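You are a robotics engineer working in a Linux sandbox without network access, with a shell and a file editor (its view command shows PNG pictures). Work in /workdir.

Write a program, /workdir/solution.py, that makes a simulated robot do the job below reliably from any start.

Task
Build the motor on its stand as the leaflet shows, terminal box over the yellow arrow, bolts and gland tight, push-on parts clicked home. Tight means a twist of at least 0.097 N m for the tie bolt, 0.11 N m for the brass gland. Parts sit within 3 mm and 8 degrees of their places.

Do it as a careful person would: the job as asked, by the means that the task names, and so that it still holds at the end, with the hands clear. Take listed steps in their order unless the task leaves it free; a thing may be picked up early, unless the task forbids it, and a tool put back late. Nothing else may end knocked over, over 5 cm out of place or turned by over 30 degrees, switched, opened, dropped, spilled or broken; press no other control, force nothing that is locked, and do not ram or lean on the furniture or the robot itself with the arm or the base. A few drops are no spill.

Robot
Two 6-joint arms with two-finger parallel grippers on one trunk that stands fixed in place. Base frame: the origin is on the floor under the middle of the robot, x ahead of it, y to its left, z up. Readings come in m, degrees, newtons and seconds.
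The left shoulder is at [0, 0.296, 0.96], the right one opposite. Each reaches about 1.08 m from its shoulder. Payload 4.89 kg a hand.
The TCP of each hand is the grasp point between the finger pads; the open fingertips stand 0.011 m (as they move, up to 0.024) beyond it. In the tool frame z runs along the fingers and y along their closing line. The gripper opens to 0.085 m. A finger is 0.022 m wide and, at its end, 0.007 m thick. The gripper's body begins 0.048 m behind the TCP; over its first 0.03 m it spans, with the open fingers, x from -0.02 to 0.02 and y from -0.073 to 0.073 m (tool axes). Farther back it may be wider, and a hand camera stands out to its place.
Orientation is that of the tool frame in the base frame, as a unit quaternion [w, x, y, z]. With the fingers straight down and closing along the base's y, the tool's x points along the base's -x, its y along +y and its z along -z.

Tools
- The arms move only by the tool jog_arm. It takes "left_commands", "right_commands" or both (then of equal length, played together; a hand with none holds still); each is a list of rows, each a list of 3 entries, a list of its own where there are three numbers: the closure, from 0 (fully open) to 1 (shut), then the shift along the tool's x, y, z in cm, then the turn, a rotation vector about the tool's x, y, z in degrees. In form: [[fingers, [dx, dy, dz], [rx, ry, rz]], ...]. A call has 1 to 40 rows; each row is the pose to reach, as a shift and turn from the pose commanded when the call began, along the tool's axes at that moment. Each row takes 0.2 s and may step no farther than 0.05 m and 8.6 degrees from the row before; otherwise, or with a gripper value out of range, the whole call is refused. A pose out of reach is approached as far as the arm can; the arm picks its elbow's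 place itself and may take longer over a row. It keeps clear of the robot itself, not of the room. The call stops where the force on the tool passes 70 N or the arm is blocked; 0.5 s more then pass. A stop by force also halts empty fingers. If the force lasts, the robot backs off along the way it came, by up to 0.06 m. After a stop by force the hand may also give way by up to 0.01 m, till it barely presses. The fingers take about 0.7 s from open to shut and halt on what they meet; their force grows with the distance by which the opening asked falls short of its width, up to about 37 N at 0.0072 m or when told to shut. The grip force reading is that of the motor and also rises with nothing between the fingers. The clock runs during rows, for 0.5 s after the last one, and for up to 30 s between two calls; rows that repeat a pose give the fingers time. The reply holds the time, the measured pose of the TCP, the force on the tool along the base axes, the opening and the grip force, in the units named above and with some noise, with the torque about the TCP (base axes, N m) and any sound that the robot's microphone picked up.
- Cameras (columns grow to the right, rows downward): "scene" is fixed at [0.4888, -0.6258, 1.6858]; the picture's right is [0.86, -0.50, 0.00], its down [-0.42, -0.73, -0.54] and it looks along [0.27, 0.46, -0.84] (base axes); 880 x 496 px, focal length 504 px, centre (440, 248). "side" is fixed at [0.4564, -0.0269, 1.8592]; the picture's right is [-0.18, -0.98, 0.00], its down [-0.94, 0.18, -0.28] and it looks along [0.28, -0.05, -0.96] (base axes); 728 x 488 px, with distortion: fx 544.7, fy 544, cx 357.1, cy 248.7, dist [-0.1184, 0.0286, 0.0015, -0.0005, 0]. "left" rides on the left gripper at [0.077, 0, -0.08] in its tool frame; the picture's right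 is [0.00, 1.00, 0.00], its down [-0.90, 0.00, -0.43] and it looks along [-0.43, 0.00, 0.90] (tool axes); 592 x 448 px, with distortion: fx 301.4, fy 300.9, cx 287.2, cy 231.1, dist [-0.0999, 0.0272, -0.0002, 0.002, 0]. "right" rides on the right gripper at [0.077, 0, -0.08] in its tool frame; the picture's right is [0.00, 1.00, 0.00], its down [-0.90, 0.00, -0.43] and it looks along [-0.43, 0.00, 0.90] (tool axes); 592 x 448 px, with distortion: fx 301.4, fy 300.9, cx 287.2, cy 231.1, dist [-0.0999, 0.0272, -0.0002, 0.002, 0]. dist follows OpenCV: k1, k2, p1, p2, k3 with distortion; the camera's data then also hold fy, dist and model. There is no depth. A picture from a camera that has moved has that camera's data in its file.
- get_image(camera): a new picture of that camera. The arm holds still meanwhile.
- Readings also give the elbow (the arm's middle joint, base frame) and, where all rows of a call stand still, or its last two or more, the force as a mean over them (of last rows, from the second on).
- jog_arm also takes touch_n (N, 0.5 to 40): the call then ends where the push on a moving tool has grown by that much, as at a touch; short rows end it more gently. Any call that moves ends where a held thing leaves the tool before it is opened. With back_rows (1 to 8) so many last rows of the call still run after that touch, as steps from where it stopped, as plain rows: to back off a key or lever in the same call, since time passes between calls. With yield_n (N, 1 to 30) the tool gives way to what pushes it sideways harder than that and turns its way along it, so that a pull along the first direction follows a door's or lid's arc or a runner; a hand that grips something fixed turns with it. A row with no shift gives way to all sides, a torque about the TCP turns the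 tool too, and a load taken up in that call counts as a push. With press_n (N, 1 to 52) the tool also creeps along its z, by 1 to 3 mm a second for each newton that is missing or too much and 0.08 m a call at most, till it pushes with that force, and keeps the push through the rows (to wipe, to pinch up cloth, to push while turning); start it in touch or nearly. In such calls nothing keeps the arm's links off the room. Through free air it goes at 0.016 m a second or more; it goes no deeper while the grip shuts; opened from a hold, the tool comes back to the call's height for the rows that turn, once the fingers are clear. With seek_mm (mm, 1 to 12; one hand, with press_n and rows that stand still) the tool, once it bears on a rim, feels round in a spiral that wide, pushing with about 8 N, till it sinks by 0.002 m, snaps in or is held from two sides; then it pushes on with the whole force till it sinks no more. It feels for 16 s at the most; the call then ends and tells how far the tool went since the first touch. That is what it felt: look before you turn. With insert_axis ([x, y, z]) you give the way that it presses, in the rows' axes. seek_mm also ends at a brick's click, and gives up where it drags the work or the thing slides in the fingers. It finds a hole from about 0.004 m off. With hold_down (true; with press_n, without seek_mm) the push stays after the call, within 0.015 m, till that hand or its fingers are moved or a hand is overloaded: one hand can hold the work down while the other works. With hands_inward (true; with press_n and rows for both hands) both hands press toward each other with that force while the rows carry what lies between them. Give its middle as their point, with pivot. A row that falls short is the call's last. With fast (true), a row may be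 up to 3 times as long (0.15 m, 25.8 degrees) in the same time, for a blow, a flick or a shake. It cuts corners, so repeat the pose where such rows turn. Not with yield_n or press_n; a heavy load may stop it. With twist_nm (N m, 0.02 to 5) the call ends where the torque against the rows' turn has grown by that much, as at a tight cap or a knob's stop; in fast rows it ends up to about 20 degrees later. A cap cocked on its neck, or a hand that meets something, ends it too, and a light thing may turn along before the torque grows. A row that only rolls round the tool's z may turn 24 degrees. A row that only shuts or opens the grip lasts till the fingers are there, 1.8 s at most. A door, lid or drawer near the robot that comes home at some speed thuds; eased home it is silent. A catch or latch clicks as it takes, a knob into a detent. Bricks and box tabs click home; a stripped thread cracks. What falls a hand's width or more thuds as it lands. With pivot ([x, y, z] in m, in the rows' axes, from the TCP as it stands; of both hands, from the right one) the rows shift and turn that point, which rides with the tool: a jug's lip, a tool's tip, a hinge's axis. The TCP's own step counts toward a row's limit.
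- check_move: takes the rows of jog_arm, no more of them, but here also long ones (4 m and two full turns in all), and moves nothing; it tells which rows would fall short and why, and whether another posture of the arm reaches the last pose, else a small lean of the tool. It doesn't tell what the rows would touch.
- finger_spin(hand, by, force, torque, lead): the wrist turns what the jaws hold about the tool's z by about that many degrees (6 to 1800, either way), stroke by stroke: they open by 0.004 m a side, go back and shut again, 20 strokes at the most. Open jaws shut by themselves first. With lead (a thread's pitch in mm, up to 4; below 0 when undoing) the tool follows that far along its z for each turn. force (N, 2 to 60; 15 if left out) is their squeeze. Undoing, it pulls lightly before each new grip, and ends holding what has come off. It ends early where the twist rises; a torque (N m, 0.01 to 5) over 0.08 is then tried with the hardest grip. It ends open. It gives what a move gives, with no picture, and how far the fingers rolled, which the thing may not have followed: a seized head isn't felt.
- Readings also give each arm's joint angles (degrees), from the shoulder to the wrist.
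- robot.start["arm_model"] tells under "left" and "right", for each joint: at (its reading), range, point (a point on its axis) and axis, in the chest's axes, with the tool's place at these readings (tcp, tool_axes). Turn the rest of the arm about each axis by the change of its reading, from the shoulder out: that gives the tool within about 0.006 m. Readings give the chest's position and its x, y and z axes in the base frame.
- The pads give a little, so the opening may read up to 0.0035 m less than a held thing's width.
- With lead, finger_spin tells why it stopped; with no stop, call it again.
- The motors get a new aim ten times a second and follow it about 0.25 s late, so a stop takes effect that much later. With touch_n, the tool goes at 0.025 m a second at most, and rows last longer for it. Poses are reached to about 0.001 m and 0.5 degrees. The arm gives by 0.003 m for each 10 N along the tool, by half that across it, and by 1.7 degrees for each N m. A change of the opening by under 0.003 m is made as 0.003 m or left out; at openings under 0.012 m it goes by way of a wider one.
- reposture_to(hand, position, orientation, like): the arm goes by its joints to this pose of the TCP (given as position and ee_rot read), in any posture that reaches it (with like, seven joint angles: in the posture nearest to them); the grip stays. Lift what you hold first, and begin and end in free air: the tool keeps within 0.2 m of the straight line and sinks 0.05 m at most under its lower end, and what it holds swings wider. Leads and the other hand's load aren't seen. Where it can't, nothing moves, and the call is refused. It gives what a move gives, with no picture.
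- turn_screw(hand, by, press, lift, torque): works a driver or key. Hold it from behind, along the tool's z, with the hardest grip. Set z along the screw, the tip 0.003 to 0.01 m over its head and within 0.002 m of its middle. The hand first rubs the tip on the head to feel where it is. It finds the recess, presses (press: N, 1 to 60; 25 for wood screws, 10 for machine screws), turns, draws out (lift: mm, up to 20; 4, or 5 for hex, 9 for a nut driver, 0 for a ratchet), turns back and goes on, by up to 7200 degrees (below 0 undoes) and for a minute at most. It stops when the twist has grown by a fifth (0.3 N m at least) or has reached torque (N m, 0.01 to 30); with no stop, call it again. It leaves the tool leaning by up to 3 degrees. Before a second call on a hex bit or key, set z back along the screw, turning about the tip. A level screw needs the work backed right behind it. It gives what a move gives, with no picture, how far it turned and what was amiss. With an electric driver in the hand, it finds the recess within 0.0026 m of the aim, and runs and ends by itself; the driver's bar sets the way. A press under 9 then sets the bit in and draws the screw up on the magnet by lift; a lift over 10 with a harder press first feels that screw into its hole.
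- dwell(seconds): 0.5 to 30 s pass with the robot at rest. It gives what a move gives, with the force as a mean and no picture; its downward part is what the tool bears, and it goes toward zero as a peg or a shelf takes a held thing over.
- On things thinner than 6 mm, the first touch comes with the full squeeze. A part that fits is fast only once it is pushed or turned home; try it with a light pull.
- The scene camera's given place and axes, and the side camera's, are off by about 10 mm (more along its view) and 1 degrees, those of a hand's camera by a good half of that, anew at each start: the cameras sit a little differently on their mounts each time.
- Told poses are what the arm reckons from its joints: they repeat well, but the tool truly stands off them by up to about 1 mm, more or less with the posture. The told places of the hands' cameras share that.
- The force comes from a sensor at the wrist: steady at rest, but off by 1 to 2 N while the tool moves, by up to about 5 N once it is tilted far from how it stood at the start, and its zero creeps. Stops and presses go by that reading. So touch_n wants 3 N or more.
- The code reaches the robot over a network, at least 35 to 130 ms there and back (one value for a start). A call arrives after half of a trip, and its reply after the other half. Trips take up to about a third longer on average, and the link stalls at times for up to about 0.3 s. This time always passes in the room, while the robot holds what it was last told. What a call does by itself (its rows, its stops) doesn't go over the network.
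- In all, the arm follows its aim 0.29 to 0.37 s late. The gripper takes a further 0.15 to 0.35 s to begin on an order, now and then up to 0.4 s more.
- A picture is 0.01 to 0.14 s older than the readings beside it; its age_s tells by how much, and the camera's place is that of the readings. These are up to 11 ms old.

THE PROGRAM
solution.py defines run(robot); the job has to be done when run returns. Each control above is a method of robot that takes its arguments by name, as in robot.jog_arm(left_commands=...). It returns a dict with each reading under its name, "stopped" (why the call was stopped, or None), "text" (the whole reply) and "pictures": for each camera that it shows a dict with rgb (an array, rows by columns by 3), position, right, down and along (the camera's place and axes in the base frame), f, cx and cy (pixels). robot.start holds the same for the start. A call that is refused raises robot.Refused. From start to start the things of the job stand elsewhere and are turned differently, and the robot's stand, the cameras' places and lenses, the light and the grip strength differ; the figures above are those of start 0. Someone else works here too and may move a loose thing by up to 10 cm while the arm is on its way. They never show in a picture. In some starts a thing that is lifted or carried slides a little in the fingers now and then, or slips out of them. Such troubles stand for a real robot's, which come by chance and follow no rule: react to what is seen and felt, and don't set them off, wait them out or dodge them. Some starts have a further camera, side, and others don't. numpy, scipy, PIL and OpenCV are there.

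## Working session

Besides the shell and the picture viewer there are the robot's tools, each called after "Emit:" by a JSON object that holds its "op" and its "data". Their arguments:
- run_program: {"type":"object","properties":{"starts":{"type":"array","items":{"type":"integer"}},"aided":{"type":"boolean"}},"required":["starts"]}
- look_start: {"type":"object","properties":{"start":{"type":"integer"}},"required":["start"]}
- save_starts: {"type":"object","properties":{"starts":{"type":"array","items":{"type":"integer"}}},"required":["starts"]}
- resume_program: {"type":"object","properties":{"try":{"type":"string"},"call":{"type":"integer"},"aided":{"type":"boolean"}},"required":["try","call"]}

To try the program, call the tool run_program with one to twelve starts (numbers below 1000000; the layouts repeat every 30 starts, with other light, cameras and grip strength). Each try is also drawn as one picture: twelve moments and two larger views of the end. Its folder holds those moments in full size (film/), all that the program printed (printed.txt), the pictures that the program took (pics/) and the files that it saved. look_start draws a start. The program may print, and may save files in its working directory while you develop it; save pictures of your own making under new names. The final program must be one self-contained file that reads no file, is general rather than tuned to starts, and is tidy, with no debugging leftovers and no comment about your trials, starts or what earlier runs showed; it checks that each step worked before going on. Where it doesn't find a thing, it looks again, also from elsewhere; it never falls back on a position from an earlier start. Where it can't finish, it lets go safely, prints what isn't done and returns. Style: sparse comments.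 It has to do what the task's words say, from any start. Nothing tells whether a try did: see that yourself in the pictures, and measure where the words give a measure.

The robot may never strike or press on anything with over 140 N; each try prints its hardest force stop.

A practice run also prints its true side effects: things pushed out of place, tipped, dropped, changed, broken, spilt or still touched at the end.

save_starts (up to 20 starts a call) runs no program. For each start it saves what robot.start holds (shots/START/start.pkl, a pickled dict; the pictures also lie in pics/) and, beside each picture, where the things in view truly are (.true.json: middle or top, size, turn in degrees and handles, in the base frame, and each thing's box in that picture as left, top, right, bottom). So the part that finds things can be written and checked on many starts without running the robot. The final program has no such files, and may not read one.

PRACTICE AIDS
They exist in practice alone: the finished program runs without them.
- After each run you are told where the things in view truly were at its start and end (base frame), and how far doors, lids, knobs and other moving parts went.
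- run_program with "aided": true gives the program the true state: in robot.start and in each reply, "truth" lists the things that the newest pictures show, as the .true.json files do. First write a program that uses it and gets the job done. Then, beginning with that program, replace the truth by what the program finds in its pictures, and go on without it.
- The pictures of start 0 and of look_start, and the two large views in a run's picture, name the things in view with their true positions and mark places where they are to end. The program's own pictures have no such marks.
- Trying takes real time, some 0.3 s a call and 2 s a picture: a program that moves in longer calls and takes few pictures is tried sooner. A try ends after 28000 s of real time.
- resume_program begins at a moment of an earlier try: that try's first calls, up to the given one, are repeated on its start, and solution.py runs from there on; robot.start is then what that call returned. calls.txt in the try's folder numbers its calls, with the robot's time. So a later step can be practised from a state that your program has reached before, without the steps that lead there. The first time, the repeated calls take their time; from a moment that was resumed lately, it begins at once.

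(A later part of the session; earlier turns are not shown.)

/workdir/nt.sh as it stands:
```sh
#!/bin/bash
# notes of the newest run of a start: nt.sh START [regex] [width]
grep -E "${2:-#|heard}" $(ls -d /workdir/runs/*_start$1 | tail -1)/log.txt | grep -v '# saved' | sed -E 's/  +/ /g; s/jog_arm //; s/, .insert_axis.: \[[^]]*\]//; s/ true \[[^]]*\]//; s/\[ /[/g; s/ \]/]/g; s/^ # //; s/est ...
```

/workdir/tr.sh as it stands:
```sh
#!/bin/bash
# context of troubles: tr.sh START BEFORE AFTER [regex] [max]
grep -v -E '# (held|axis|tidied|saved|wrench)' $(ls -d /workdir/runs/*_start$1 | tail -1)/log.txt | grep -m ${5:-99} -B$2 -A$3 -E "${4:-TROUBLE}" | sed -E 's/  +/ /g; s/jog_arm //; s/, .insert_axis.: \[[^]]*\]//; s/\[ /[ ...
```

```bash
cd /workdir; ./tr.sh 168 22 12 'TROUBLE the lid is not in' 1 | grep -v -E '^[0-9]+ [0-9]+s [lr] [0-9]+ p' | cut -c1-200; echo; ./tr.sh 173 12 1 'TROUBLE the washer' 4 | grep -v -E 'image' | cut -c1-200
```

```text
860 1932s r 10 {'touch_n': 6} p [720.6 201.5 860.7] F [-0.6 -1. 0.6] o 44.0 g 28 
felt -0.74
865 image right 269
867 image right 270
seated lid 1.08 [-5.6 0.4 2.9] pics 269,270 e [-0.3 1.1 -0.1] tilt 7.9/7 yaw -93.7/-94.0 true [735. 199. 826.] [88. 115.]
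871 image right 271
874 image right 272
877 image right 273
seated lid 1.03 [-5.6 0.4 3.3] pics 271,272,273 e [-0.4 1.1 0.3] tilt 5.4/7 yaw -93.7/-94.0 true [735. 199. 826.] [88. 115.]
TROUBLE the lid is not in its place 
881 image left 274
883 image left 275
seated lid 1.13 [-5.6 -0.5 3.7] pics 274,275 e [-0.4 0.2 0.7] tilt 5.5/7 yaw -93.7/-94.0 true [735. 199. 826.] [88. 115.]
885 image left 276
887 image left 277

208 449s l 5 p [693.5 -175.3 822.6] F [0.6 0. 0.1] o 47.5 g 0 
confirm washer 1.19 pics 59,60 e [0.4 -0.7 -1.4] tilt 167.6/0 yaw 1.2/-89.0 true [703. -173. 749.] [22. 26.]
plan washer left 4.99 lean 12 width 30 8.0 8.0 direct [820.6 100.2 862.1]
210 453s l 6 p [700.1 -170.9 799.] F [0.4 0.2 0.5] o 47.5 g 0 
211 456s l 9 p [700.1 -170.8 799.3] F [0. 0.5 0.2] o 47.5 g 0 
212 459s l 13 {'touch_n': 7} p [699.3 -170.7 769.2] F [0.6 0.3 0.2] o 47.5 g 0 
213 460s l 1 p [699.3 -170.7 769.2] F [0.4 0.3 0.5] o 29.5 g 36 
214 462s l 2 p [699.3 -170.7 769.2] F [0.6 0.2 0.6] o 29.5 g 37 
215 463s l 6 p [698.8 -170.5 794.4] F [0.4 0.1 -0.5] o 29.5 g 37 
grip washer 1.04 turned 13.25 [-0.2 0.2 0.4] pics 61 e [-0.3 -0.4 -0.3] tilt 0.8/1 yaw -36.9/-89.0 true [703. -173. 775.] [47. 52.]
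TROUBLE the washer sits badly in the fingers 
217 468s l 17 p [652.8 212.7 787.5] F [0.3 0.2 0.1] o 29.5 g 36 
```

```bash
cd /workdir; ./tr.sh 173 14 0 'TROUBLE the fingers did not close on the washer' 3 | grep -v -E 'image' | cut -c1-200; ./tr.sh 168 12 0 'TROUBLE the fingers did not close on the seal' 3 | grep -v -E 'image' | cut -c1-200
```

```text
223 480s l 8 p [728.5 195.5 846.9] F [0.1 -0.3 -0.1] o 45.5 g 0 
225 482s l 6 p [651.9 205.9 804.9] F [0.7 -0.1 0.] o 45.5 g 0 
confirm washer 1.37 pics 62,63 e [0.5 0.1 0.5] tilt 1.4/0 yaw -37.0/-92.0 true [658. 210. 727.] [0. 4.]
plan washer left 4.39 lean 0 width 30 8.0 8.0 direct [820.6 100.2 862.1]
227 486s l 5 p [658.3 210.3 781.7] F [0. -0.2 0.1] o 45.5 g 0 
228 489s l 9 p [658.1 210.2 782.3] F [0.5 0. -0.3] o 45.5 g 0 
229 492s l 14 {'touch_n': 7} p [658.6 209.9 751.4] F [0.1 -0.3 0.4] o 45.5 g 0 
230 494s l 1 p [658.3 209.6 753.4] F [-0.9 -0.3 5.7] o 0.0 g 27 
231 495s l 2 p [658.3 209.6 753.4] F [-1.2 -0.1 5.8] o 0.0 g 27 
232 497s l 1 p [658.2 209.6 753.4] F [0.5 0. -0.1] o 46.1 g 0 
233 498s l 2 p [658.2 209.6 753.4] F [0.4 0. 0.1] o 46.1 g 0 
234 500s l 7 p [658.8 210.5 791.1] F [0. -0.2 -0.5] o 46.1 g 0 
TROUBLE the fingers did not close on the washer 
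--
235 503s l 8 p [711.8 163.2 848.2] F [0.3 0.2 -0.4] o 46.1 g 0 
237 506s l 6 p [650. 209.9 804.5] F [0.4 -0.2 -0.1] o 46.1 g 0 
confirm washer 1.38 pics 64,65 e [-0.4 0.2 0.9] tilt 1.5/0 yaw -7.0/-91.0 true [659. 208. 727.] [0. 4.]
plan washer left 4.43 lean 0 width 30 8.0 8.0 direct [820.6 100.2 862.1]
239 509s l 5 p [658.2 208.4 781.8] F [0.1 0. 0.2] o 46.1 g 0 
240 512s l 9 p [658.8 207.9 781.9] F [0.1 0. 0.] o 46.1 g 0 
241 515s l 14 {'touch_n': 7} p [658.3 208.3 751.9] F [0. -0.2 0.2] o 46.1 g 0 
242 517s l 1 p [658.4 208.3 753.5] F [-0.4 0.3 4.7] o 0.0 g 27 
243 518s l 2 p [658.4 208.3 753.5] F [-0.6 0.2 4.8] o 0.0 g 27 
244 520s l 1 p [658.2 208.3 753.4] F [0.1 0. 0.1] o 45.5 g 0 
245 521s l 2 p [658.3 208.3 753.4] F [-0.2 0.2 0.] o 45.5 g 0 
246 523s l 7 p [657.8 208.5 791.6] F [-0.1 0.2 -0.6] o 45.5 g 0 
TROUBLE the fingers did not close on the washer 
--
247 527s l 12 p [726. 231.7 847.5] F [0. -0.1 -0.2] o 45.5 g 0 
249 530s l 6 p [654.1 201. 805.3] F [0.5 0. 0.2] o 45.5 g 0 
confirm washer 1.36 pics 66,67 e [-0.2 0. 0.7] tilt 0.7/0 yaw -37.0/-90.0 true [659. 206. 727.] [0. 4.]
plan washer left 4.43 lean 0 width 30 8.0 8.0 direct [820.6 100.2 862.1]
251 533s l 5 p [658.8 206.4 781.6] F [0.1 0.2 0.6] o 45.5 g 0 
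252 535s l 9 p [658.3 206. 782.3] F [0.1 0.3 -0.2] o 45.5 g 0 
253 539s l 14 {'touch_n': 7} p [658.6 205.2 751.5] F [0. 0. 0.] o 45.5 g 0 
254 541s l 1 p [658.8 204.9 753.3] F [-0.9 -0.5 5.1] o 0.0 g 27 
255 542s l 2 p [658.8 204.9 753.3] F [-0.7 -0.7 5.2] o 0.0 g 27 
256 544s l 1 p [658.6 205. 752.9] F [0.2 -0.2 -0.1] o 46.1 g 0 
257 545s l 2 p [658.6 205. 753.] F [0.1 -0.6 0.] o 46.1 g 0 
258 547s l 7 p [658.8 205. 791.6] F [0.1 -0.1 -0.1] o 46.1 g 0 
TROUBLE the fingers did not close on the washer 
957 2144s l 6 p [703. -69.6 829.2] F [-0.5 -0.8 -0.2] o 38.1 g 0 
confirm seal 1.37 pics 292,293 e [-0.2 -0.5 -0.1] tilt 1.6/0 yaw 0.2/-83.0 true [715. -81. 739.] [10. 18.]
plan seal left 6.01 lean 0 width 22 8.0 8.0 direct [820.5 200.6 869.]
959 2148s l 5 p [714.9 -81.4 791.6] F [-0.5 -0.3 0.1] o 38.1 g 0 
960 2150s l 9 p [714.5 -81.3 791.6] F [-0.9 -0.7 -0.7] o 38.1 g 0 
961 2154s l 14 {'touch_n': 7} p [714.6 -81.6 760.1] F [-0.4 -0.5 -0.1] o 38.1 g 0 
962 2155s l 1 p [714.6 -81.6 760.3] F [-0.2 -0.2 0.3] o 15.2 g 28 
963 2156s l 2 p [714.6 -81.6 760.3] F [-0.2 -0.2 0.2] o 15.2 g 28 
964 2158s l 1 p [714.4 -82. 759.7] F [-0.2 -0.2 0.2] o 38.1 g 0 
965 2159s l 2 p [714.4 -82. 759.7] F [-0.3 -0.1 0.2] o 38.1 g 0 
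966 2161s l 7 p [714.2 -81.8 800.1] F [-0.8 0. -0.6] o 38.1 g 0 
TROUBLE the fingers did not close on the seal 
--
969 2167s l 6 p [699.1 -78.2 829.5] F [-0.4 -0.4 -0.2] o 38.1 g 0 
confirm seal 1.36 pics 294,295 e [0.7 -0.9 -0.] tilt 0.3/0 yaw -29.8/-84.0 true [714. -81. 739.] [10. 18.]
plan seal left 6.05 lean 0 width 22 8.0 8.0 direct [820.5 200.6 869.]
971 2170s l 5 p [715. -81.9 791.2] F [-0.7 -0.4 0.5] o 38.1 g 0 
972 2173s l 9 p [714.8 -82.3 791.3] F [-0.4 -0.3 -0.3] o 38.1 g 0 
973 2176s l 14 {'touch_n': 7} p [713.8 -81.7 760.3] F [-0.8 -0.3 0.4] o 38.1 g 0 
974 2178s l 1 p [714. -81.7 761.] F [-0.8 0. 2.3] o 15.2 g 28 
975 2179s l 2 p [714. -81.7 761.] F [-0.7 0.1 2.7] o 15.2 g 28 
976 2180s l 1 p [714. -81.7 760.9] F [-0.7 -0.3 0.3] o 38.5 g 0 
977 2182s l 2 p [714. -81.7 761.] F [-0.8 -0.2 0.6] o 38.5 g 0 
978 2184s l 7 p [714.3 -80.7 800.9] F [-0.6 -0.5 -0.3] o 38.5 g 0 
TROUBLE the fingers did not close on the seal 
--
981 2190s l 6 p [699. -86.4 829.5] F [-0.4 -0.4 0.3] o 38.5 g 0 
confirm seal 1.32 pics 296,297 e [0.8 -0.7 -0.2] tilt 179.6/0 yaw -179.8/-83.0 true [714. -81. 739.] [10. 18.]
plan seal left 6.16 lean 0 width 22 8.0 8.0 direct [820.5 200.6 869.]
983 2194s l 5 p [714.8 -82. 791.1] F [-0.8 -0.2 0.5] o 38.5 g 0 
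984 2196s l 9 p [714.9 -81.8 791.2] F [-0.1 -0.3 -0.1] o 38.5 g 0 
985 2200s l 14 {'touch_n': 7} p [714.4 -81.5 760.6] F [-0.7 -0.6 0.1] o 38.5 g 0 
986 2201s l 1 p [714.5 -81.5 760.7] F [-0.6 -0.9 0.2] o 15.2 g 28 
987 2202s l 2 p [714.5 -81.5 760.7] F [-0.6 -0.8 0.4] o 15.2 g 28 
988 2203s l 1 p [714.5 -81.4 760.7] F [-0.6 -0.8 0.] o 38.1 g 0 
989 2204s l 2 p [714.5 -81.4 760.7] F [-0.6 -0.8 0.1] o 38.1 g 0 
990 2206s l 7 p [714.4 -81.4 800.7] F [-0.6 -0.5 -0.4] o 38.1 g 0 
TROUBLE the fingers did not close on the seal 
```

```bash
cd /workdir; cat tmp/pics.py; ./nt.sh 168 'seal' 180 | head -20; ./nt.sh 173 'tidied washer' 180;  python tmp/pics.py 029_start168 292 293
```

```text
import sys,glob,cv2,numpy as np
run=sorted(glob.glob(f'/workdir/runs/*{sys.argv[1]}'))[-1]
fs=sorted([f for f in glob.glob(run+'/pics/*.png') if not f.split('/')[-1].startswith('000')],key=lambda f:int(f.split('/')[-1].split('_')[0]))
ims=[]
for a in sys.argv[2:]:
    f=fs[int(a)] if a.startswith('-') else fs[int(a)-1]
    im=cv2.imread(f)[::-1,::-1]; im=(255*(im/255.)**0.8).astype(np.uint8); ims.append(im); print(f.split('/')[-1],end=' ')
c=len(ims) if len(ims)<3 else 2 if len(ims)<=4 else 3
while len(ims)%c: ims.append(ims[0]*0)
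cv2.imwrite('/workdir/tmp/a.png',np.vstack([np.hstack(ims[i:i+c]) for i in range(0,len(ims),c)]))
FUSES {'flange': np.int64(7), 'bearing': np.int64(9), 'first bolt': np.int64(6), 'second bolt': np.int64(22), 'fourth bolt': np.int64(21), 'block': np.int64(25), 'seal': np.int64(2
plan seal left 4.42 lean 0 width 22 8.0 8.0 direct [820.5 200.6 871.]
confirm seal 1.18 pics 286,287 e [0.1 -0.7 0.1] tilt 2.4/0 yaw -0.1/-90.0 [22. 30.]
tidied seal e [0.1 -0.8 0.] tilt 0.0/0 yaw -0.1/-90.0 [22. 30.]
plan seal left 4.42 lean 0 width 22 8.0 8.0 direct [820.5 200.6 871.]
grip seal 1.13 turned 0.22 [0.4 -0.4 0.1] pics 288 e [0.8 -1.1 -0.6] tilt 0.3/4 yaw -30.0/-90.0 [46. 56.]
TROUBLE the seal slipped out of the fingers 
search seal 1.35 pics 289,290,291 e [-0.6 0.7 0.3] tilt 5.7/0 yaw 0.3/-83.0 [10. 18.]
plan seal left 6.01 lean 0 width 22 8.0 8.0 direct [820.5 200.6 869.]
confirm seal 1.37 pics 292,293 e [-0.2 -0.5 -0.1] tilt 1.6/0 yaw 0.2/-83.0 [10. 18.]
tidied seal e [-0.3 -0.5 -0.] tilt 0.0/0 yaw 0.2/-83.0 [10. 18.]
plan seal left 6.01 lean 0 width 22 8.0 8.0 direct [820.5 200.6 869.]
TROUBLE the fingers did not close on the seal 
plan seal left 6.05 lean 0 width 22 8.0 8.0 direct [820.5 200.6 869.]
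confirm seal 1.36 pics 294,295 e [0.7 -0.9 -0.] tilt 0.3/0 yaw -29.8/-84.0 [10. 18.]
tidied seal e [0.6 -0.9 -0.] tilt 0.0/0 yaw -29.8/-84.0 [10. 18.]
plan seal left 6.05 lean 0 width 22 8.0 8.0 direct [820.5 200.6 869.]
TROUBLE the fingers did not close on the seal 
plan seal left 6.16 lean 0 width 22 8.0 8.0 direct [820.5 200.6 869.]
confirm seal 1.32 pics 296,297 e [0.8 -0.7 -0.2] tilt 179.6/0 yaw -179.8/-83.0 [10. 18.]
tidied washer e [0.1 -0.5 0.] tilt 12.4/0 yaw 1.2/-89.0 [22. 26.]
tidied washer e [0.5 0.1 4.] tilt 0.0/0 yaw -37.0/-92.0 [0. 4.]
tidied washer e [-0.5 0.2 4.] tilt 0.0/0 yaw -7.0/-91.0 [0. 4.]
tidied washer e [-0.3 -0. 4.] tilt 0.0/0 yaw -37.0/-90.0 [0. 4.]
1020_left.png 1022_left.png 
```

View /workdir/tmp/a.png

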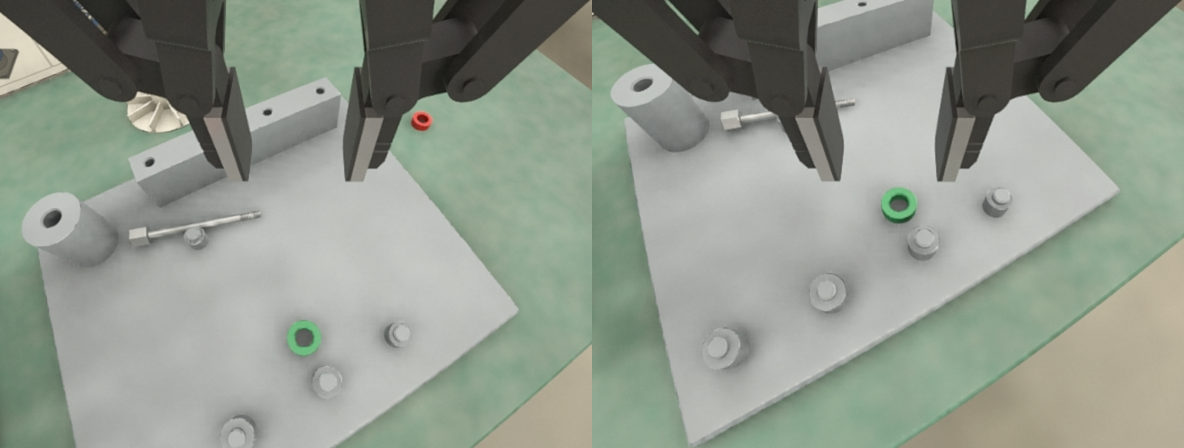

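```bash
cd /workdir; ./tr.sh 168 16 3 'TROUBLE the seal slipped' 1 | grep -v image | cut -c1-200; for d in runs/02[5-9]_*; do echo -n "$(basename $d): "; awk '/# plan seal/{on=1} /# DONE/{on=0} on && / o [0-9.]+ g [1-9][0-9]/{match($0,/ o [0-9.]+ g [0-9]+/); s=substr($0,RSTART+3,RLENGTH-3); split(s,a," "); v=sprintf("%.0f",a[1]); if (v!=last) printf "%s/%s ", v, a[3]; last=v}' $d/log.txt; echo; done | grep -v ': $'
```

```text
plan seal left 4.42 lean 0 width 22 8.0 8.0 direct [820.5 200.6 871.]
931 2085s l 13 p [740.7 -165.2 882.9] F [-0.7 0.1 0.1] o 38.1 g 0 
933 2088s l 6 p [672.3 -125.3 839.7] F [-0.9 -0.4 -0.1] o 37.7 g 0 
confirm seal 1.18 pics 286,287 e [0.1 -0.7 0.1] tilt 2.4/0 yaw -0.1/-90.0 true [685. -135. 751.] [22. 30.]
plan seal left 4.42 lean 0 width 22 8.0 8.0 direct [820.5 200.6 871.]
935 2091s l 5 p [685.4 -136.4 801.2] F [-0.8 0.1 -0.4] o 37.7 g 0 
936 2093s l 9 p [685.7 -136. 801.5] F [-0.7 -0.2 0.4] o 37.7 g 0 
937 2097s l 14 {'touch_n': 7} p [684.6 -135.5 771.7] F [-1. -0.3 0.6] o 37.7 g 0 
938 2098s l 1 p [684.6 -135.6 771.7] F [-0.8 -0.4 0.5] o 21.8 g 28 
939 2100s l 2 p [684.7 -135.6 771.7] F [-1.1 -0.3 0.5] o 21.8 g 27 
940 2101s l 6 p [684.9 -135.5 796.] F [-1.1 -0.4 0.3] o 21.8 g 28 
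grip seal 1.13 turned 0.22 [0.4 -0.4 0.1] pics 288 e [0.8 -1.1 -0.6] tilt 0.3/4 yaw -30.0/-90.0 true [685. -135. 776.] [46. 56.]
942 2103s l 14 p [755.9 -20.9 857.6] F [-1. -0.3 -0.3] o 0.0 g 23 row 5: the held thing left the tool; the commanded pose is now the measured one 
TROUBLE the seal slipped out of the fingers 
943 2109s l 22 p [449.3 620. 1030.3] F [-1.1 -0.4 -0.4] o 0.0 g 23 
944 2114s r 19 p [718.3 -27.3 967.9] F [-1. -0.4 0.6] o 85.1 g 0 
945 2116s r 2 p [723.1 -16.2 965.9] F [-0.6 -1. 0.7] o 85.1 g 0 
026_start11: 21/37 22/36 
027_start120: 21/33 22/33 
027_start122: 21/39 22/39 
027_start125: 21/36 22/36 
027_start126: 22/36 
027_start135: 0/28 16/38 14/38 16/38 14/37 16/38 14/38 16/38 
027_start139: 22/43 
027_start144: 22/34 
027_start149: 22/32 
028_start151: 22/40 0/32 
028_start153: 36/33 24/33 
028_start154: 22/36 
028_start157: 22/30 0/24 22/30 
028_start158: 22/43 
028_start162: 22/36 
028_start163: 22/41 0/33 36/40 
029_start159: 22/38 
029_start168: 22/28 0/23 15/28 
029_start171: 22/32 15/32 
029_start173: 22/37 0/30 22/37 
```

```bash
cd /workdir; for n in 173 157 171; do ./nt.sh $n '# (DROP|search|confirm|plan|grip|seated) seal' 170; echo; done; ./tr.sh 135 9 0 'TROUBLE the fingers did not close on the seal' 2 | grep -v image | cut -c1-150
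```

```text
plan seal left 6.03 lean 0 width 22 8.0 8.0 direct [820.6 100.2 871.]
confirm seal 1.1 pics 316,317 e [0.6 0.1 1.] tilt 3.3/0 yaw 0.7/-89.0 [22. 30.]
plan seal left 5.99 lean 0 width 22 8.0 8.0 direct [820.6 100.2 871.]
grip seal 1.18 turned 0.1 [0.1 -0.1 -0.2] pics 318 e [0.9 -0.9 -0.8] tilt 0.2/3 yaw -29.3/-89.0 [46. 55.]
grip seal 1.19 turned 0.11 [0.1 -0. -0.2] pics 320 e [0.2 -0.4 -0.7] tilt 0.3/2 yaw -14.8/-75.0 [212. 221.]
DROP seal from [821.2 100.6 937.3] [(array([821., 102., 913.]), 33)]
seated seal 0.84 [0.7 2.1 39.7] pics 321,322 e [0.3 0.2 -0.3] tilt 10.0/33 yaw -15.4/-64.0 [176. 200.]
seated seal 0.75 [1. 1.5 38.2] pics 323,324,325 e [0.6 -0.3 -1.8] tilt 9.3/33 yaw -15.1/-64.0 [176. 200.]
plan seal left 4.84 lean 9 width 22 8.0 8.0 direct [820.6 100.2 871.]
confirm seal 0.87 pics 326,327 e [1. -0.4 -1.2] tilt 30.7/33 yaw -19.9/-64.0 [176. 200.]
plan seal left 8.31 lean 16 width 22 8.0 8.0 direct [820.6 100.2 873.5]
grip seal 1.12 turned 3.93 [0.1 0.1 2.] pics 328 e [-0.6 -0.1 0.4] tilt 34.5/33 yaw 65.9/-64.0 [202. 225.]
grip seal 1.1 turned 3.45 [4. -2.4 -2.8] pics 330 e [3.5 -1.8 -2.9] tilt 3.5/2 yaw -29.7/-165.0 [212. 221.]
grip seal 1.29 turned 0.2 [-0. -0. -0.] pics 331 e [4. -2.1 -3.2] tilt 0.2/2 yaw -29.7/-165.0 [188. 197.]
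seated seal 1.09 [0.3 -0.4 -0.9] pics 332,333 e [0.9 -0.2 -0.9] tilt 0.3/0 yaw -30.0/-170.0 [144. 152.]

plan seal left 4.73 lean 0 width 22 8.0 8.0 direct [820. 100.2 871.]
confirm seal 1.16 pics 145,146 e [-0.1 -1.2 -1.9] tilt 1.5/0 yaw 92.3/-88.0 [22. 30.]
plan seal left 4.71 lean 0 width 22 8.0 8.0 direct [820. 100.2 871.]
grip seal 1.11 turned 0.58 [0.2 -0.3 -0.1] pics 147 e [-0.3 -0.8 -0.2] tilt 0.5/3 yaw -42.7/-88.0 [46. 56.]
grip seal 1.17 turned 0.58 [0.1 -0.1 -0.2] pics 149 e [0.5 -0.1 -0.7] tilt 0.8/3 yaw -14.6/-59.0 [212. 222.]
DROP seal from [820.3 98.7 919.9] [(array([819., 100., 912.]), 18)]
seated seal 1.01 [-0.7 -0.2 37.3] pics 150,151 e [0.3 -0.1 -1.7] tilt 10.0/18 yaw -14.6/-61.0 [179. 196.]
seated seal 1.05 [-1. -0.5 39.2] pics 152,153,154 e [0. -0.3 0.2] tilt 16.1/18 yaw -13.6/-61.0 [179. 196.]
plan seal left 5.46 lean 16 width 22 8.0 8.0 direct [820. 100.2 871.]
confirm seal 0.91 pics 155,156 e [-0.2 -0.4 0.3] tilt 15.8/18 yaw -13.6/-61.0 [179. 196.]
plan seal left 5.42 lean 16 width 22 8.0 8.0 direct [820. 100.2 871.]
grip seal 1.05 turned 0.09 [0.3 -0.2 0.] pics 157 e [-0.1 -0.8 0.4] tilt 15.7/18 yaw -18.4/-61.0 [204. 221.]
grip seal 1.07 turned 0.39 [0.1 -0. -0.2] pics 159 e [-0.1 -0.7 -0.9] tilt 0.5/3 yaw -14.5/-55.0 [213. 222.]
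seated seal 1.11 [0. -1. -0.4] pics 160,161 e [0.1 0.2 -0.4] tilt 0.3/0 yaw -14.6/-55.0 [144. 152.]

plan seal right 5.1 lean 0 width 22 8.0 8.0 direct [820.8 -0.7 871.]
confirm seal 1.17 pics 164,165 e [0.7 -0.8 -0.3] tilt 1.0/0 yaw 0.9/-89.0 [22. 30.]
plan seal right 5.1 lean 0 width 22 8.0 8.0 direct [820.8 -0.7 871.]
grip seal 1.01 turned 4.48 [3.4 -1.1 -3.6] pics 166 e [3.3 -1.8 -4.8] tilt 4.6/0 yaw -14.2/-89.0 [48. 56.]
DROP seal from [672.5 -360. 768.2] [(array([676., -343., 745.]), 39)]
search seal 1.21 pics 167,168,169 e [0.2 -0.6 -2.4] tilt 9.9/39 yaw 0.2/-92.0 [8. 31.]
plan seal right 5.29 lean 0 width 22 8.0 8.0 direct [820.8 -0.7 871.]
confirm seal 0.98 pics 170,171 e [0.1 -1.1 -3.] tilt 10.1/39 yaw 0.1/-92.0 [8. 31.]
plan seal right 5.29 lean 0 width 22 8.0 8.0 direct [820.8 -0.7 871.]
plan seal right 8.21 lean 0 width 22 8.0 8.0 direct [820.8 -0.7 871.]
confirm seal 1.26 pics 172,173 e [-0.2 -0.5 -0.6] tilt 35.2/40 yaw 153.4/-95.0 [9. 31.]
plan seal right 8.88 lean 20 width 22 8.0 8.0 direct [820.8 -0.7 873.5]
plan seal right 14.88 lean 20 width 22 8.0 8.0 direct [820.8 -0.7 873.5]
confirm seal 1.27 pics 174,175 e [-0.3 -0.6 -1.7] tilt 37.0/39 yaw 72.8/-92.0 [8. 31.]
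plan seal right 15.01 lean 37 width 22 8.0 8.0 direct [820.8 -0.7 869.]

plan seal left 5.52 lean 8 width 22 8.0 8.0 direct [871. 99.9 869.]
1245 2874s l 5 p [733.1 -232.5 805.4] F [-1.1 1. -1.7] o 37.7 g 0 
1246 2876s l 9 p [733.3 -232.3 804.9] F [-0.3 1.4 -1.9] o 37.7 g 0 
1247 2880s l 13 {'touch_n': 7} p [732.1 -232.1 775.4] F [-0.4 1. -1.4] o 37.7 g 0 
1248 2881s l 1 p [732.5 -232. 782.8] F [-2.6 3.6 9.2] o 0.0 g 28 
1249 2882s l 2 p [732.4 -232.1 782.8] F [-3.2 3.7 9.7] o 0.0 g 28 
1250 2884s l 1 p [732.3 -232. 782.1] F [-0.5 0.7 -1.6] o 38.1 g 0 
1251 2885s l 2 p [732.3 -232. 782.2] F [-0.4 1. -1.9] o 38.1 g 0 
1252 2887s l 7 p [732.1 -233.3 815.1] F [-0.8 0.9 -2.3] o 38.1 g 0 
TROUBLE the fingers did not close on the seal
--
plan seal right 23.56 lean 38 width 22 8.0 8.0 direct [871. 99.9 876.]
1271 2929s r 14 p [736.1 -235.2 793.1] F [0.6 1. 0.3] o 37.7 g 0 
1272 2931s r 9 p [736.8 -235.4 793.] F [0.7 1.1 0.6] o 37.7 g 0 
1273 2935s r 14 {'touch_n': 7} p [736.6 -234.9 762.4] F [1. 0.6 0.7] o 37.7 g 0 
1274 2936s r 1 p [736.4 -234.5 762.7] F [-0.1 2.2 0.8] o 15.9 g 38 
1275 2937s r 2 p [736.5 -234.6 762.7] F [0.2 2.3 1.1] o 15.9 g 38 
1276 2939s r 1 p [736. -235.5 762.6] F [0.8 0.9 0.6] o 38.1 g 0 
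1277 2940s r 2 p [736. -235.5 762.6] F [1. 0.7 0.5] o 38.1 g 0 
1278 2942s r 7 p [736. -235.4 802.3] F [0.9 0.9 -0.1] o 38.1 g 0 
TROUBLE the fingers did not close on the seal
```

```bash
cd /workdir; cat runs/02[5-9]_*/log.txt | grep -o 'heard:.*' | sed -E 's/[0-9.]+/N/g' | cut -c1-70 | sort | uniq -c | sort -rn | head; ./nt.sh 159 'bolt' 170 | grep -v FUSES | grep -E -v '^(tidied|held)' | sed -n 1,200p | grep -n -E 'third' | cut -c1-190
```

```text
     63 heard: snap
     26 heard: thud
      6 heard: thud, thud
      2 heard: thud, thud, thud
      1 heard: thud, thud, thud | stops so far: N, the hardest at N N
      1 heard: thud | stops so far: N, the hardest at N N
      1 heard: snap | stops so far: N, the hardest at N N
15:plan third bolt right 7.7 lean 22 width 13 8.0 8.0 direct [857.1 134.4 776.]
16:confirm third bolt 0.89 pics 101,102 e [0.6 -0.6 0.] tilt 0.2/0 yaw -26.2/-87.0 [10. 109.]
17:plan third bolt right 7.75 lean 22 width 13 8.0 8.0 direct [857.1 134.4 776.]
18:grip third bolt 1.1 turned 1.23 [-1. -0.2 -0.] pics 103 e [0.6 0.4 0.2] tilt 1.2/1 yaw 93.8/-87.0 [76. 175.]
19:DROP third bolt from [875.5 -227. 800.7] [(array([856., 64., 825.]), 0), (array([785., 135., 825.]), 0), (array([789., 315., 731.]), 87), (array([878., -274., 784.]), 0)]
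20:TROUBLE the third bolt slipped out of the fingers 
21:seated third bolt 0.04 [-1.1 2.5 0.1] pics 104,105 e [71.5 1.2 0.6] tilt 1.2/0 yaw 102.7/-57.0 [51. 150.]
22:seated third bolt 0.07 [2.1 0.7 -2.2] pics 106,107,108 e [2.1 71. -1.7] tilt 1.5/0 yaw 90.2/-30.0 [51. 150.]
23:search third bolt 0.83 pics 109,110,111 e [0.1 -0. -1.7] tilt 87.7/88 yaw 16.9/13.0 [-7. 17.]
24:plan third bolt left 61.94 lean 38 width 15 8.0 8.0 direct [857.1 134.4 783.]
25:confirm third bolt 0.66 pics 112,113 e [-0.5 -1. 0.9] tilt 87.0/88 yaw 17.6/13.0 [-7. 17.]
26:plan third bolt left 62.03 lean 38 width 15 8.0 8.0 direct [857.1 134.4 783.]
27:grip third bolt 0.68 turned 88.38 [51.2 -70.3 -81.9] pics 114 e [20.3 -36.7 -30.7] tilt 1.6/87 yaw 36.1/24.0 [18. 41.]
28:TROUBLE the third bolt sits badly in the fingers 
29:plan third bolt left 0.44 lean 2 width 13 8.0 8.0 direct [857.1 134.4 776.]
30:confirm third bolt 0.22 pics 115,116 e [18.9 -37. 32.8] tilt 1.8/88 yaw 8.3/17.0 [-7. 17.]
31:search third bolt 0.91 pics 117,118,119 e [0.3 -0.5 -0.9] tilt 88.3/88 yaw 21.3/17.0 [-7. 17.]
32:plan third bolt left 47.13 lean 37 width 15 8.0 8.0 direct [857.1 134.4 783.]
33:confirm third bolt 0.79 pics 120,121 e [0.5 -1.1 1.1] tilt 86.3/88 yaw 22.2/17.0 [-7. 17.]
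34:plan third bolt left 46.43 lean 38 width 15 8.0 8.0 direct [857.1 134.4 783.]
35:grip third bolt 0.86 turned 1.15 [-0.4 -0.1 -15.2] pics 122 e [-0.2 -0.7 -13.3] tilt 88.7/88 yaw 22.2/17.0 [18. 41.]
36:grip third bolt 0.92 turned 2.33 [1. -1.7 0.7] pics 124 e [5.6 -10.7 1.2] tilt 2.6/2 yaw 28.8/-31.0 [154. 253.]
37:seated third bolt 0.66 [1.9 0.7 1.4] pics 125,126 e [7.1 -9.3 7.9] tilt 0.8/3 yaw 44.7/-30.0 [44. 144.]
```

```bash
cd /workdir; ./nt.sh 171 '# (DROP|search|confirm|plan|grip|seated|TROUBLE).*(block|bolt)' 170 | cut -c1-150; echo; ./nt.sh 173 '# (DROP|search|confirm|plan|grip|seated|TROUBLE).*gland' 170 | cut -c1-150
```

```text
search block 1.23 pics 10,11,12 e [0.4 -0.2 0.4] tilt 0.7/0 yaw 15.2/-165.0 [0. 34.]
plan first bolt right 1.34 lean 8 width 13 8.0 8.0 direct [855.4 -36.6 776.]
confirm first bolt 0.84 pics 74,75 e [0.3 -0.6 0.2] tilt 0.4/0 yaw -20.5/-89.0 [10. 109.]
plan first bolt right 1.37 lean 8 width 13 8.0 8.0 direct [855.4 -36.6 776.]
grip first bolt 1.04 turned 1.22 [-0.6 0.4 0.1] pics 76 e [0.4 -0.6 0.4] tilt 1.2/0 yaw 39.0/-81.0 [75. 174.]
DROP first bolt from [852.3 -260.3 799.9] [(array([847., -103., 730.]), 88), (array([854., -308., 784.]), 0), (array([854., -356., 784.]), 0), (array(
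TROUBLE the first bolt slipped out of the fingers 
search first bolt 0.89 pics 77,78,79 e [0.2 -0.6 1.1] tilt 88.9/88 yaw -101.4/75.0 [-7. 17.]
plan first bolt right 90.16 lean 12 width 5 4.0 4.0 relay [879. -503. 731.4]
confirm first bolt 0.67 pics 80,81 e [-0.5 -0.1 0.4] tilt 87.1/88 yaw -100.4/75.0 [-7. 17.]
plan first bolt right 90.16 lean 12 width 5 4.0 4.0 relay [879. -503. 731.4]
TROUBLE the fingers did not close on the first bolt 
plan first bolt right 96.16 lean 12 width 5 4.0 4.0 relay [879. -503. 731.4]
confirm first bolt 0.78 pics 82,83 e [-0.8 -1.2 0.] tilt 86.9/88 yaw -108.5/73.0 [-7. 17.]
plan first bolt right 95.23 lean 15 width 5 8.0 8.0 relay [879. -503. 731.4]
TROUBLE the fingers did not close on the first bolt 
plan first bolt right 87.81 lean 0 width 5 2.0 8.0 relay [877. -503. 731.4]
confirm first bolt 0 pics 84,85 NONE
search first bolt 0.96 pics 86,87,88 e [-0.3 -0.9 1.2] tilt 88.6/88 yaw -102.6/73.0 [-7. 17.]
plan first bolt right 101.82 lean 15 width 5 8.0 8.0 relay [879. -503. 731.4]
confirm first bolt 0.76 pics 89,90 e [-0.1 -1.1 -2.1] tilt 86.4/88 yaw -102.8/73.0 [-7. 17.]
plan first bolt right 101.82 lean 15 width 5 8.0 8.0 relay [879. -503. 731.4]
grip first bolt 0.95 turned 1.08 [0. -0.4 -4.5] pics 91 e [1.3 -1.4 -2.4] tilt 88.9/88 yaw 59.6/56.0 [55. 78.]
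grip first bolt 0.99 turned 0.18 [0.2 0. -0.1] pics 92 e [1.1 -0. -2.4] tilt 90.2/89 yaw 134.7/133.0 [22. 43.]
plan first bolt left inf lean 90 width 13 8.0 8.0 direct [855.4 -36.6 776.]
TROUBLE there is no way to move the first bolt 
plan second bolt right 0.72 lean 0 width 13 8.0 8.0 direct [785.5 34.9 776.]
confirm second bolt 0.83 pics 93,94 e [1. -0.6 -2.] tilt 0.4/0 yaw -27.6/-89.0 [10. 109.]
plan second bolt right 0.75 lean 0 width 13 8.0 8.0 direct [785.5 34.9 776.]
grip second bolt 0.98 turned 3.9 [-2.7 1.9 -4.4] pics 95 e [0.9 -0.9 -4.5] tilt 3.9/0 yaw 31.9/-89.0 [74. 174.]
grip second bolt 0.88 turned 0.35 [-0.4 -0.5 -0.] pics 97 e [1. -1.3 -4.7] tilt 0.3/4 yaw 29.4/-91.0 [159. 259.]
seated second bolt 1.05 [-0. -0.8 -0.7] pics 98,99 e [0.8 -0.7 -0.2] tilt 0.5/0 yaw 21.9/-97.0 [51. 150.]
plan third bolt right 1.98 lean 15 width 13 8.0 8.0 direct [856.2 34.1 776.]
confirm third bolt 0.99 pics 100,101 e [1.4 -0.7 -0.] tilt 1.1/0 yaw 30.1/-89.0 [10. 109.]
plan third bolt right 2.01 lean 15 width 13 8.0 8.0 direct [856.2 34.1 776.]
grip third bolt 1.07 turned 0.82 [-0.2 0.6 -0.] pics 102 e [0.9 -0.7 -0.5] tilt 0.8/0 yaw 30.2/-89.0 [75. 174.]
grip third bolt 1.09 turned 0.19 [0.3 -0.1 0.1] pics 104 e [1.2 -0.4 0.6] tilt 0.2/1 yaw 89.4/-30.0 [155. 254.]
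seated third bolt 0.66 [-0.9 0.4 -0.3] pics 105,106 e [0.9 -0.6 0.2] tilt 0.7/0 yaw 90.1/-30.0 [51. 150.]
plan fourth bolt right 0.07 lean 0 width 13 8.0 8.0 direct [784.7 -35.8 776.]
confirm fourth bolt 0.88 pics 107,108 e [0.3 -0.4 0.1] tilt 0.6/0 yaw 27.3/-89.0 [10. 109.]
plan fourth bolt right 0.09 lean 0 width 13 8.0 8.0 direct [784.7 -35.8 776.]
grip fourth bolt 0.98 turned 3.19 [-2.1 1.5 -2.8] pics 109 e [-0. -1. -2.8] tilt 3.1/0 yaw 27.0/-95.0 [75. 174.]
grip fourth bolt 0.96 turned 3.13 [2.7 0.7 2.2] pics 111 e [0.5 -1.1 -0.7] tilt 3.2/3 yaw 89.0/-32.0 [158. 258.]
seated fourth bolt 1.11 [0.1 -0.4 -0.4] pics 112,113 e [1.3 -1.1 0.1] tilt 0.7/0 yaw 88.7/-31.0 [51. 150.]
plan block right 11.95 lean 8 width 22 8.0 8.0 relay [662. 116. 725.]
confirm block 1.29 pics 130,131 e [-0. -0.7 1.4] tilt 1.1/0 yaw 15.6/-165.0 [0. 34.]
plan block right 11.95 lean 8 width 22 8.0 8.0 relay [662. 116. 725.]
grip block 1.13 turned 0.48 [0.5 -0. 0.6] pics 132 e [0.9 -0.6 0.9] tilt 0.2/0 yaw 16.0/-164.0 [24. 58.]
grip block 1.13 turned 91.04 [-7.9 -13.4 15.7] pics 133 e [1.8 1.7 -1.3] tilt 91.0/0 yaw -93.7/-120.0 [24. 58.]
TROUBLE the block sits badly in the fingers 
plan block left 26.92 lean 45 width 22 8.0 8.0 relay [662. 118. 725.]
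confirm block 1.27 pics 134,135 e [0.2 -0. 0.4] tilt 0.4/0 yaw 44.2/-135.0 [0. 34.]
plan block left 2.96 lean 0 width 32 8.0 8.0 direct [740. 0.3 794.]
DROP block from [658.9 116.6 725.] [(array([658., 117., 742.]), 0)]
TROUBLE the block slipped out of the fingers 
search block 1.26 pics 136,137,138 e [0.1 -0.1 0.] tilt 0.2/0 yaw 45.5/-134.0 [0. 34.]
plan block left 8.96 lean 0 width 32 8.0 8.0 direct [740. 0.3 794.]
confirm block 1.33 pics 139,140 e [-0.2 -0.3 0.9] tilt 0.6/0 yaw 45.8/-134.0 [0. 34.]
plan block left 8.96 lean 0 width 32 8.0 8.0 direct [740. 0.3 794.]
grip block 1.1 turned 0.1 [0.3 -0.5 0.1] pics 141 e [0.4 -1.2 0.5] tilt 0.1/0 yaw 45.6/-134.0 [25. 59.]
grip block 1.26 turned 1.12 [-0.4 0.1 -0.2] pics 143 e [0.2 -0.5 -0.3] tilt 1.1/0 yaw 89.6/-90.0 [116. 150.]
seated block 1.21 [-1.5 -1.3 0.6] pics 144,145 e [0.4 0. 0.7] tilt 0.6/0 yaw 90.6/-90.0 [69. 103.]

search gland 0.86 pics 10,11,12 e [1.5 0.2 -0.9] tilt 90.8/90 yaw 71.5/-105.0 [0. 20.]
plan gland right 36.62 lean 0 width 31 8.0 8.0 relay [858. -360.5 735.]
confirm gland 0.93 pics 200,201 e [-1. 1. -0.] tilt 85.9/90 yaw -104.6/-105.0 [0. 20.]
plan gland right 36.75 lean 0 width 31 8.0 8.0 relay [858. -391.5 735.]
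grip gland 0.82 turned 179.04 [0.2 -0.9 0.2] pics 202 e [0.6 -0.4 0.5] tilt 89.7/90 yaw -104.6/-105.0 [25. 45.]
TROUBLE the gland sits badly in the fingers 
plan gland right 22.73 lean 38 width 23 8.0 8.0 direct [739.9 59.9 817.]
confirm gland 0.89 pics 203,204 e [0.3 0.3 -1.1] tilt 90.5/90 yaw -177.6/-180.0 [0. 20.]
plan gland right 23.78 lean 38 width 23 8.0 8.0 direct [739.9 59.9 817.]
grip gland 0.73 turned 0.43 [-0.2 -0.1 -0.1] pics 205 e [-0.2 1.5 0.] tilt 90.0/90 yaw -178.0/-180.0 [25. 45.]
DROP gland from [859.3 -390. 760.] [(array([865., -366., 735.]), 90)]
TROUBLE the gland slipped out of the fingers 
search gland 0.91 pics 206,207,208 e [-0.5 1. 0.1] tilt 90.7/90 yaw -160.5/-162.0 [0. 20.]
plan gland right 32.06 lean 38 width 23 8.0 8.0 direct [739.9 59.9 817.]
confirm gland 0.87 pics 209,210 e [-0.7 0.9 -0.6] tilt 91.4/90 yaw -161.9/-162.0 [0. 20.]
plan gland right 32.04 lean 38 width 23 8.0 8.0 direct [739.9 59.9 817.]
grip gland 0.82 turned 0.05 [0.1 -0.4 -0.] pics 211 e [-0. 1. -0.3] tilt 89.9/90 yaw -161.8/-162.0 [26. 46.]
grip gland 1.04 turned 0.16 [0. -0. -0.5] pics 213 e [-0.7 -0.3 0.1] tilt 0.3/0 yaw 149.9/150.0 [116. 148.]
seated gland 0.96 [-1.1 -0.5 -0.4] pics 214,215 e [-0.2 0.4 0.1] tilt 0.1/0 yaw 149.6/150.0 [92. 123.]
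```

```bash
cd /workdir; ./tr.sh 171 9 0 'TROUBLE the fingers did not close on the first bolt' 2 | grep -v image | cut -c1-150; ./nt.sh 171 'tidied first' 150; grep -B2 'grip block 1.13 turned 91' runs/029_start171/log.txt | cut -c1-150; grep -B1 -E 'grip third bolt 0.(68|86|92)' runs/029_start159/log.txt | cut -c1-150;  python tmp/pics.py 029_start171 81 83
```

```text
plan first bolt right 90.16 lean 12 width 5 4.0 4.0 relay [879. -503. 731.4]
274 600s r 9 p [831. -106. 784.] F [-0.5 -0.5 0.6] o 12.2 g 0 
275 603s r 9 p [831.4 -105.6 784.9] F [0.1 -0.2 0.8] o 12.2 g 0 
276 606s r 14 {'touch_n': 7} p [831.3 -105.9 753.8] F [0. -0.5 1.2] o 12.2 g 0 
277 608s r 1 p [831.2 -106.7 756.3] F [0.2 -0.4 0.6] o 0.0 g 25 row 1: the held thing left the tool; the commanded pose is now the measured one 
278 610s r 2 p [831.3 -106.5 756.5] F [0.2 -0.1 -0.3] o 0.0 g 26 
279 611s r 1 p [831.3 -106.5 756.5] F [0.5 0.1 -0.1] o 12.9 g 0 
280 612s r 2 p [831.3 -106.5 756.5] F [0. -0.2 -0.3] o 12.9 g 0 
281 614s r 7 p [831. -106.4 796.3] F [-0.2 0.2 -0.1] o 12.9 g 0 
TROUBLE the fingers did not close on the first bolt 
--
confirm first bolt 0.78 pics 82,83 e [-0.8 -1.2 0.] tilt 86.9/88 yaw -108.5/73.0 true [848. -101. 730.] [-7. 17.]
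plan first bolt right 95.23 lean 15 width 5 8.0 8.0 relay [879. -503. 731.4]
287 628s r 11 p [828.8 -106.9 784.1] F [0. -0.5 -0.2] o 20.7 g 0 
288 630s r 9 p [828.9 -106.3 785.] F [-0.3 0.3 -0.2] o 20.7 g 0 
289 634s r 14 {'touch_n': 7} p [829.4 -106.6 758.6] F [0. -0.6 1.5] o 20.7 g 0 row 14: touch 
290 635s r 1 p [829.4 -106.5 758.6] F [0.1 -0.5 1.1] o 20.7 g 0 
291 636s r 2 p [829.4 -106.5 758.6] F [0.2 -0.7 1.3] o 20.7 g 0 
292 638s r 7 p [829.5 -106.4 797.9] F [0.2 -0.4 -0.7] o 20.7 g 0 
TROUBLE the fingers did not close on the first bolt 
tidied first bolt e [-0.2 -0.7 0.5] tilt 0.0/0 yaw -20.9/-89.0 [10. 109.]
tidied first bolt e [-0.5 -1.2 1.4] tilt 90.0/88 yaw -101.9/75.0 [-7. 17.]
tidied first bolt e [-0.7 -1.5 1.4] tilt 90.0/88 yaw -103.7/73.0 [-7. 17.]
tidied first bolt e [-0.2 -0.7 1.4] tilt 90.0/88 yaw -102.4/73.0 [-7. 17.]
480 image right 133
   # held 1.03 0.96 0.56 0.44 0.44 0.48 0.71 0.80 0.69 1.13
   # grip block 1.13 turned 91.04 [ -7.9 -13.4  15.7] pics 133 est-true [ 1.8  1.7 -1.3] tilt 91.0/0 yaw -93.7/-120.0 true [661. 116. 766.] [24. 58.]
   # held 0.34 0.39 0.68 0.37 0.38 0.39 0.26 0.17 0.39 0.44
   # grip third bolt 0.68 turned 88.38 [ 51.2 -70.3 -81.9] pics 114 est-true [ 20.3 -36.7 -30.7] tilt 1.6/87 yaw 36.1/24.0 true [794. 316. 754.] [18. 
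--
   # held 0.76 0.86 0.16 0.46 0.60 0.71 0.56 0.64 0.29 0.37
   # grip third bolt 0.86 turned 1.15 [ -0.4  -0.1 -15.2] pics 122 est-true [ -0.2  -0.7 -13.3] tilt 88.7/88 yaw 22.2/17.0 true [672. 324. 755.] [18. 
--
   # held 0.91 0.92 0.39 0.44 0.52 0.71 0.58 0.66 0.25 0.11
   # grip third bolt 0.92 turned 2.33 [ 1.  -1.7  0.7] pics 124 est-true [  5.6 -10.7   1.2] tilt 2.6/2 yaw 28.8/-31.0 true [852. 145. 928.] [154. 253
313_right.png 326_right.png 
```

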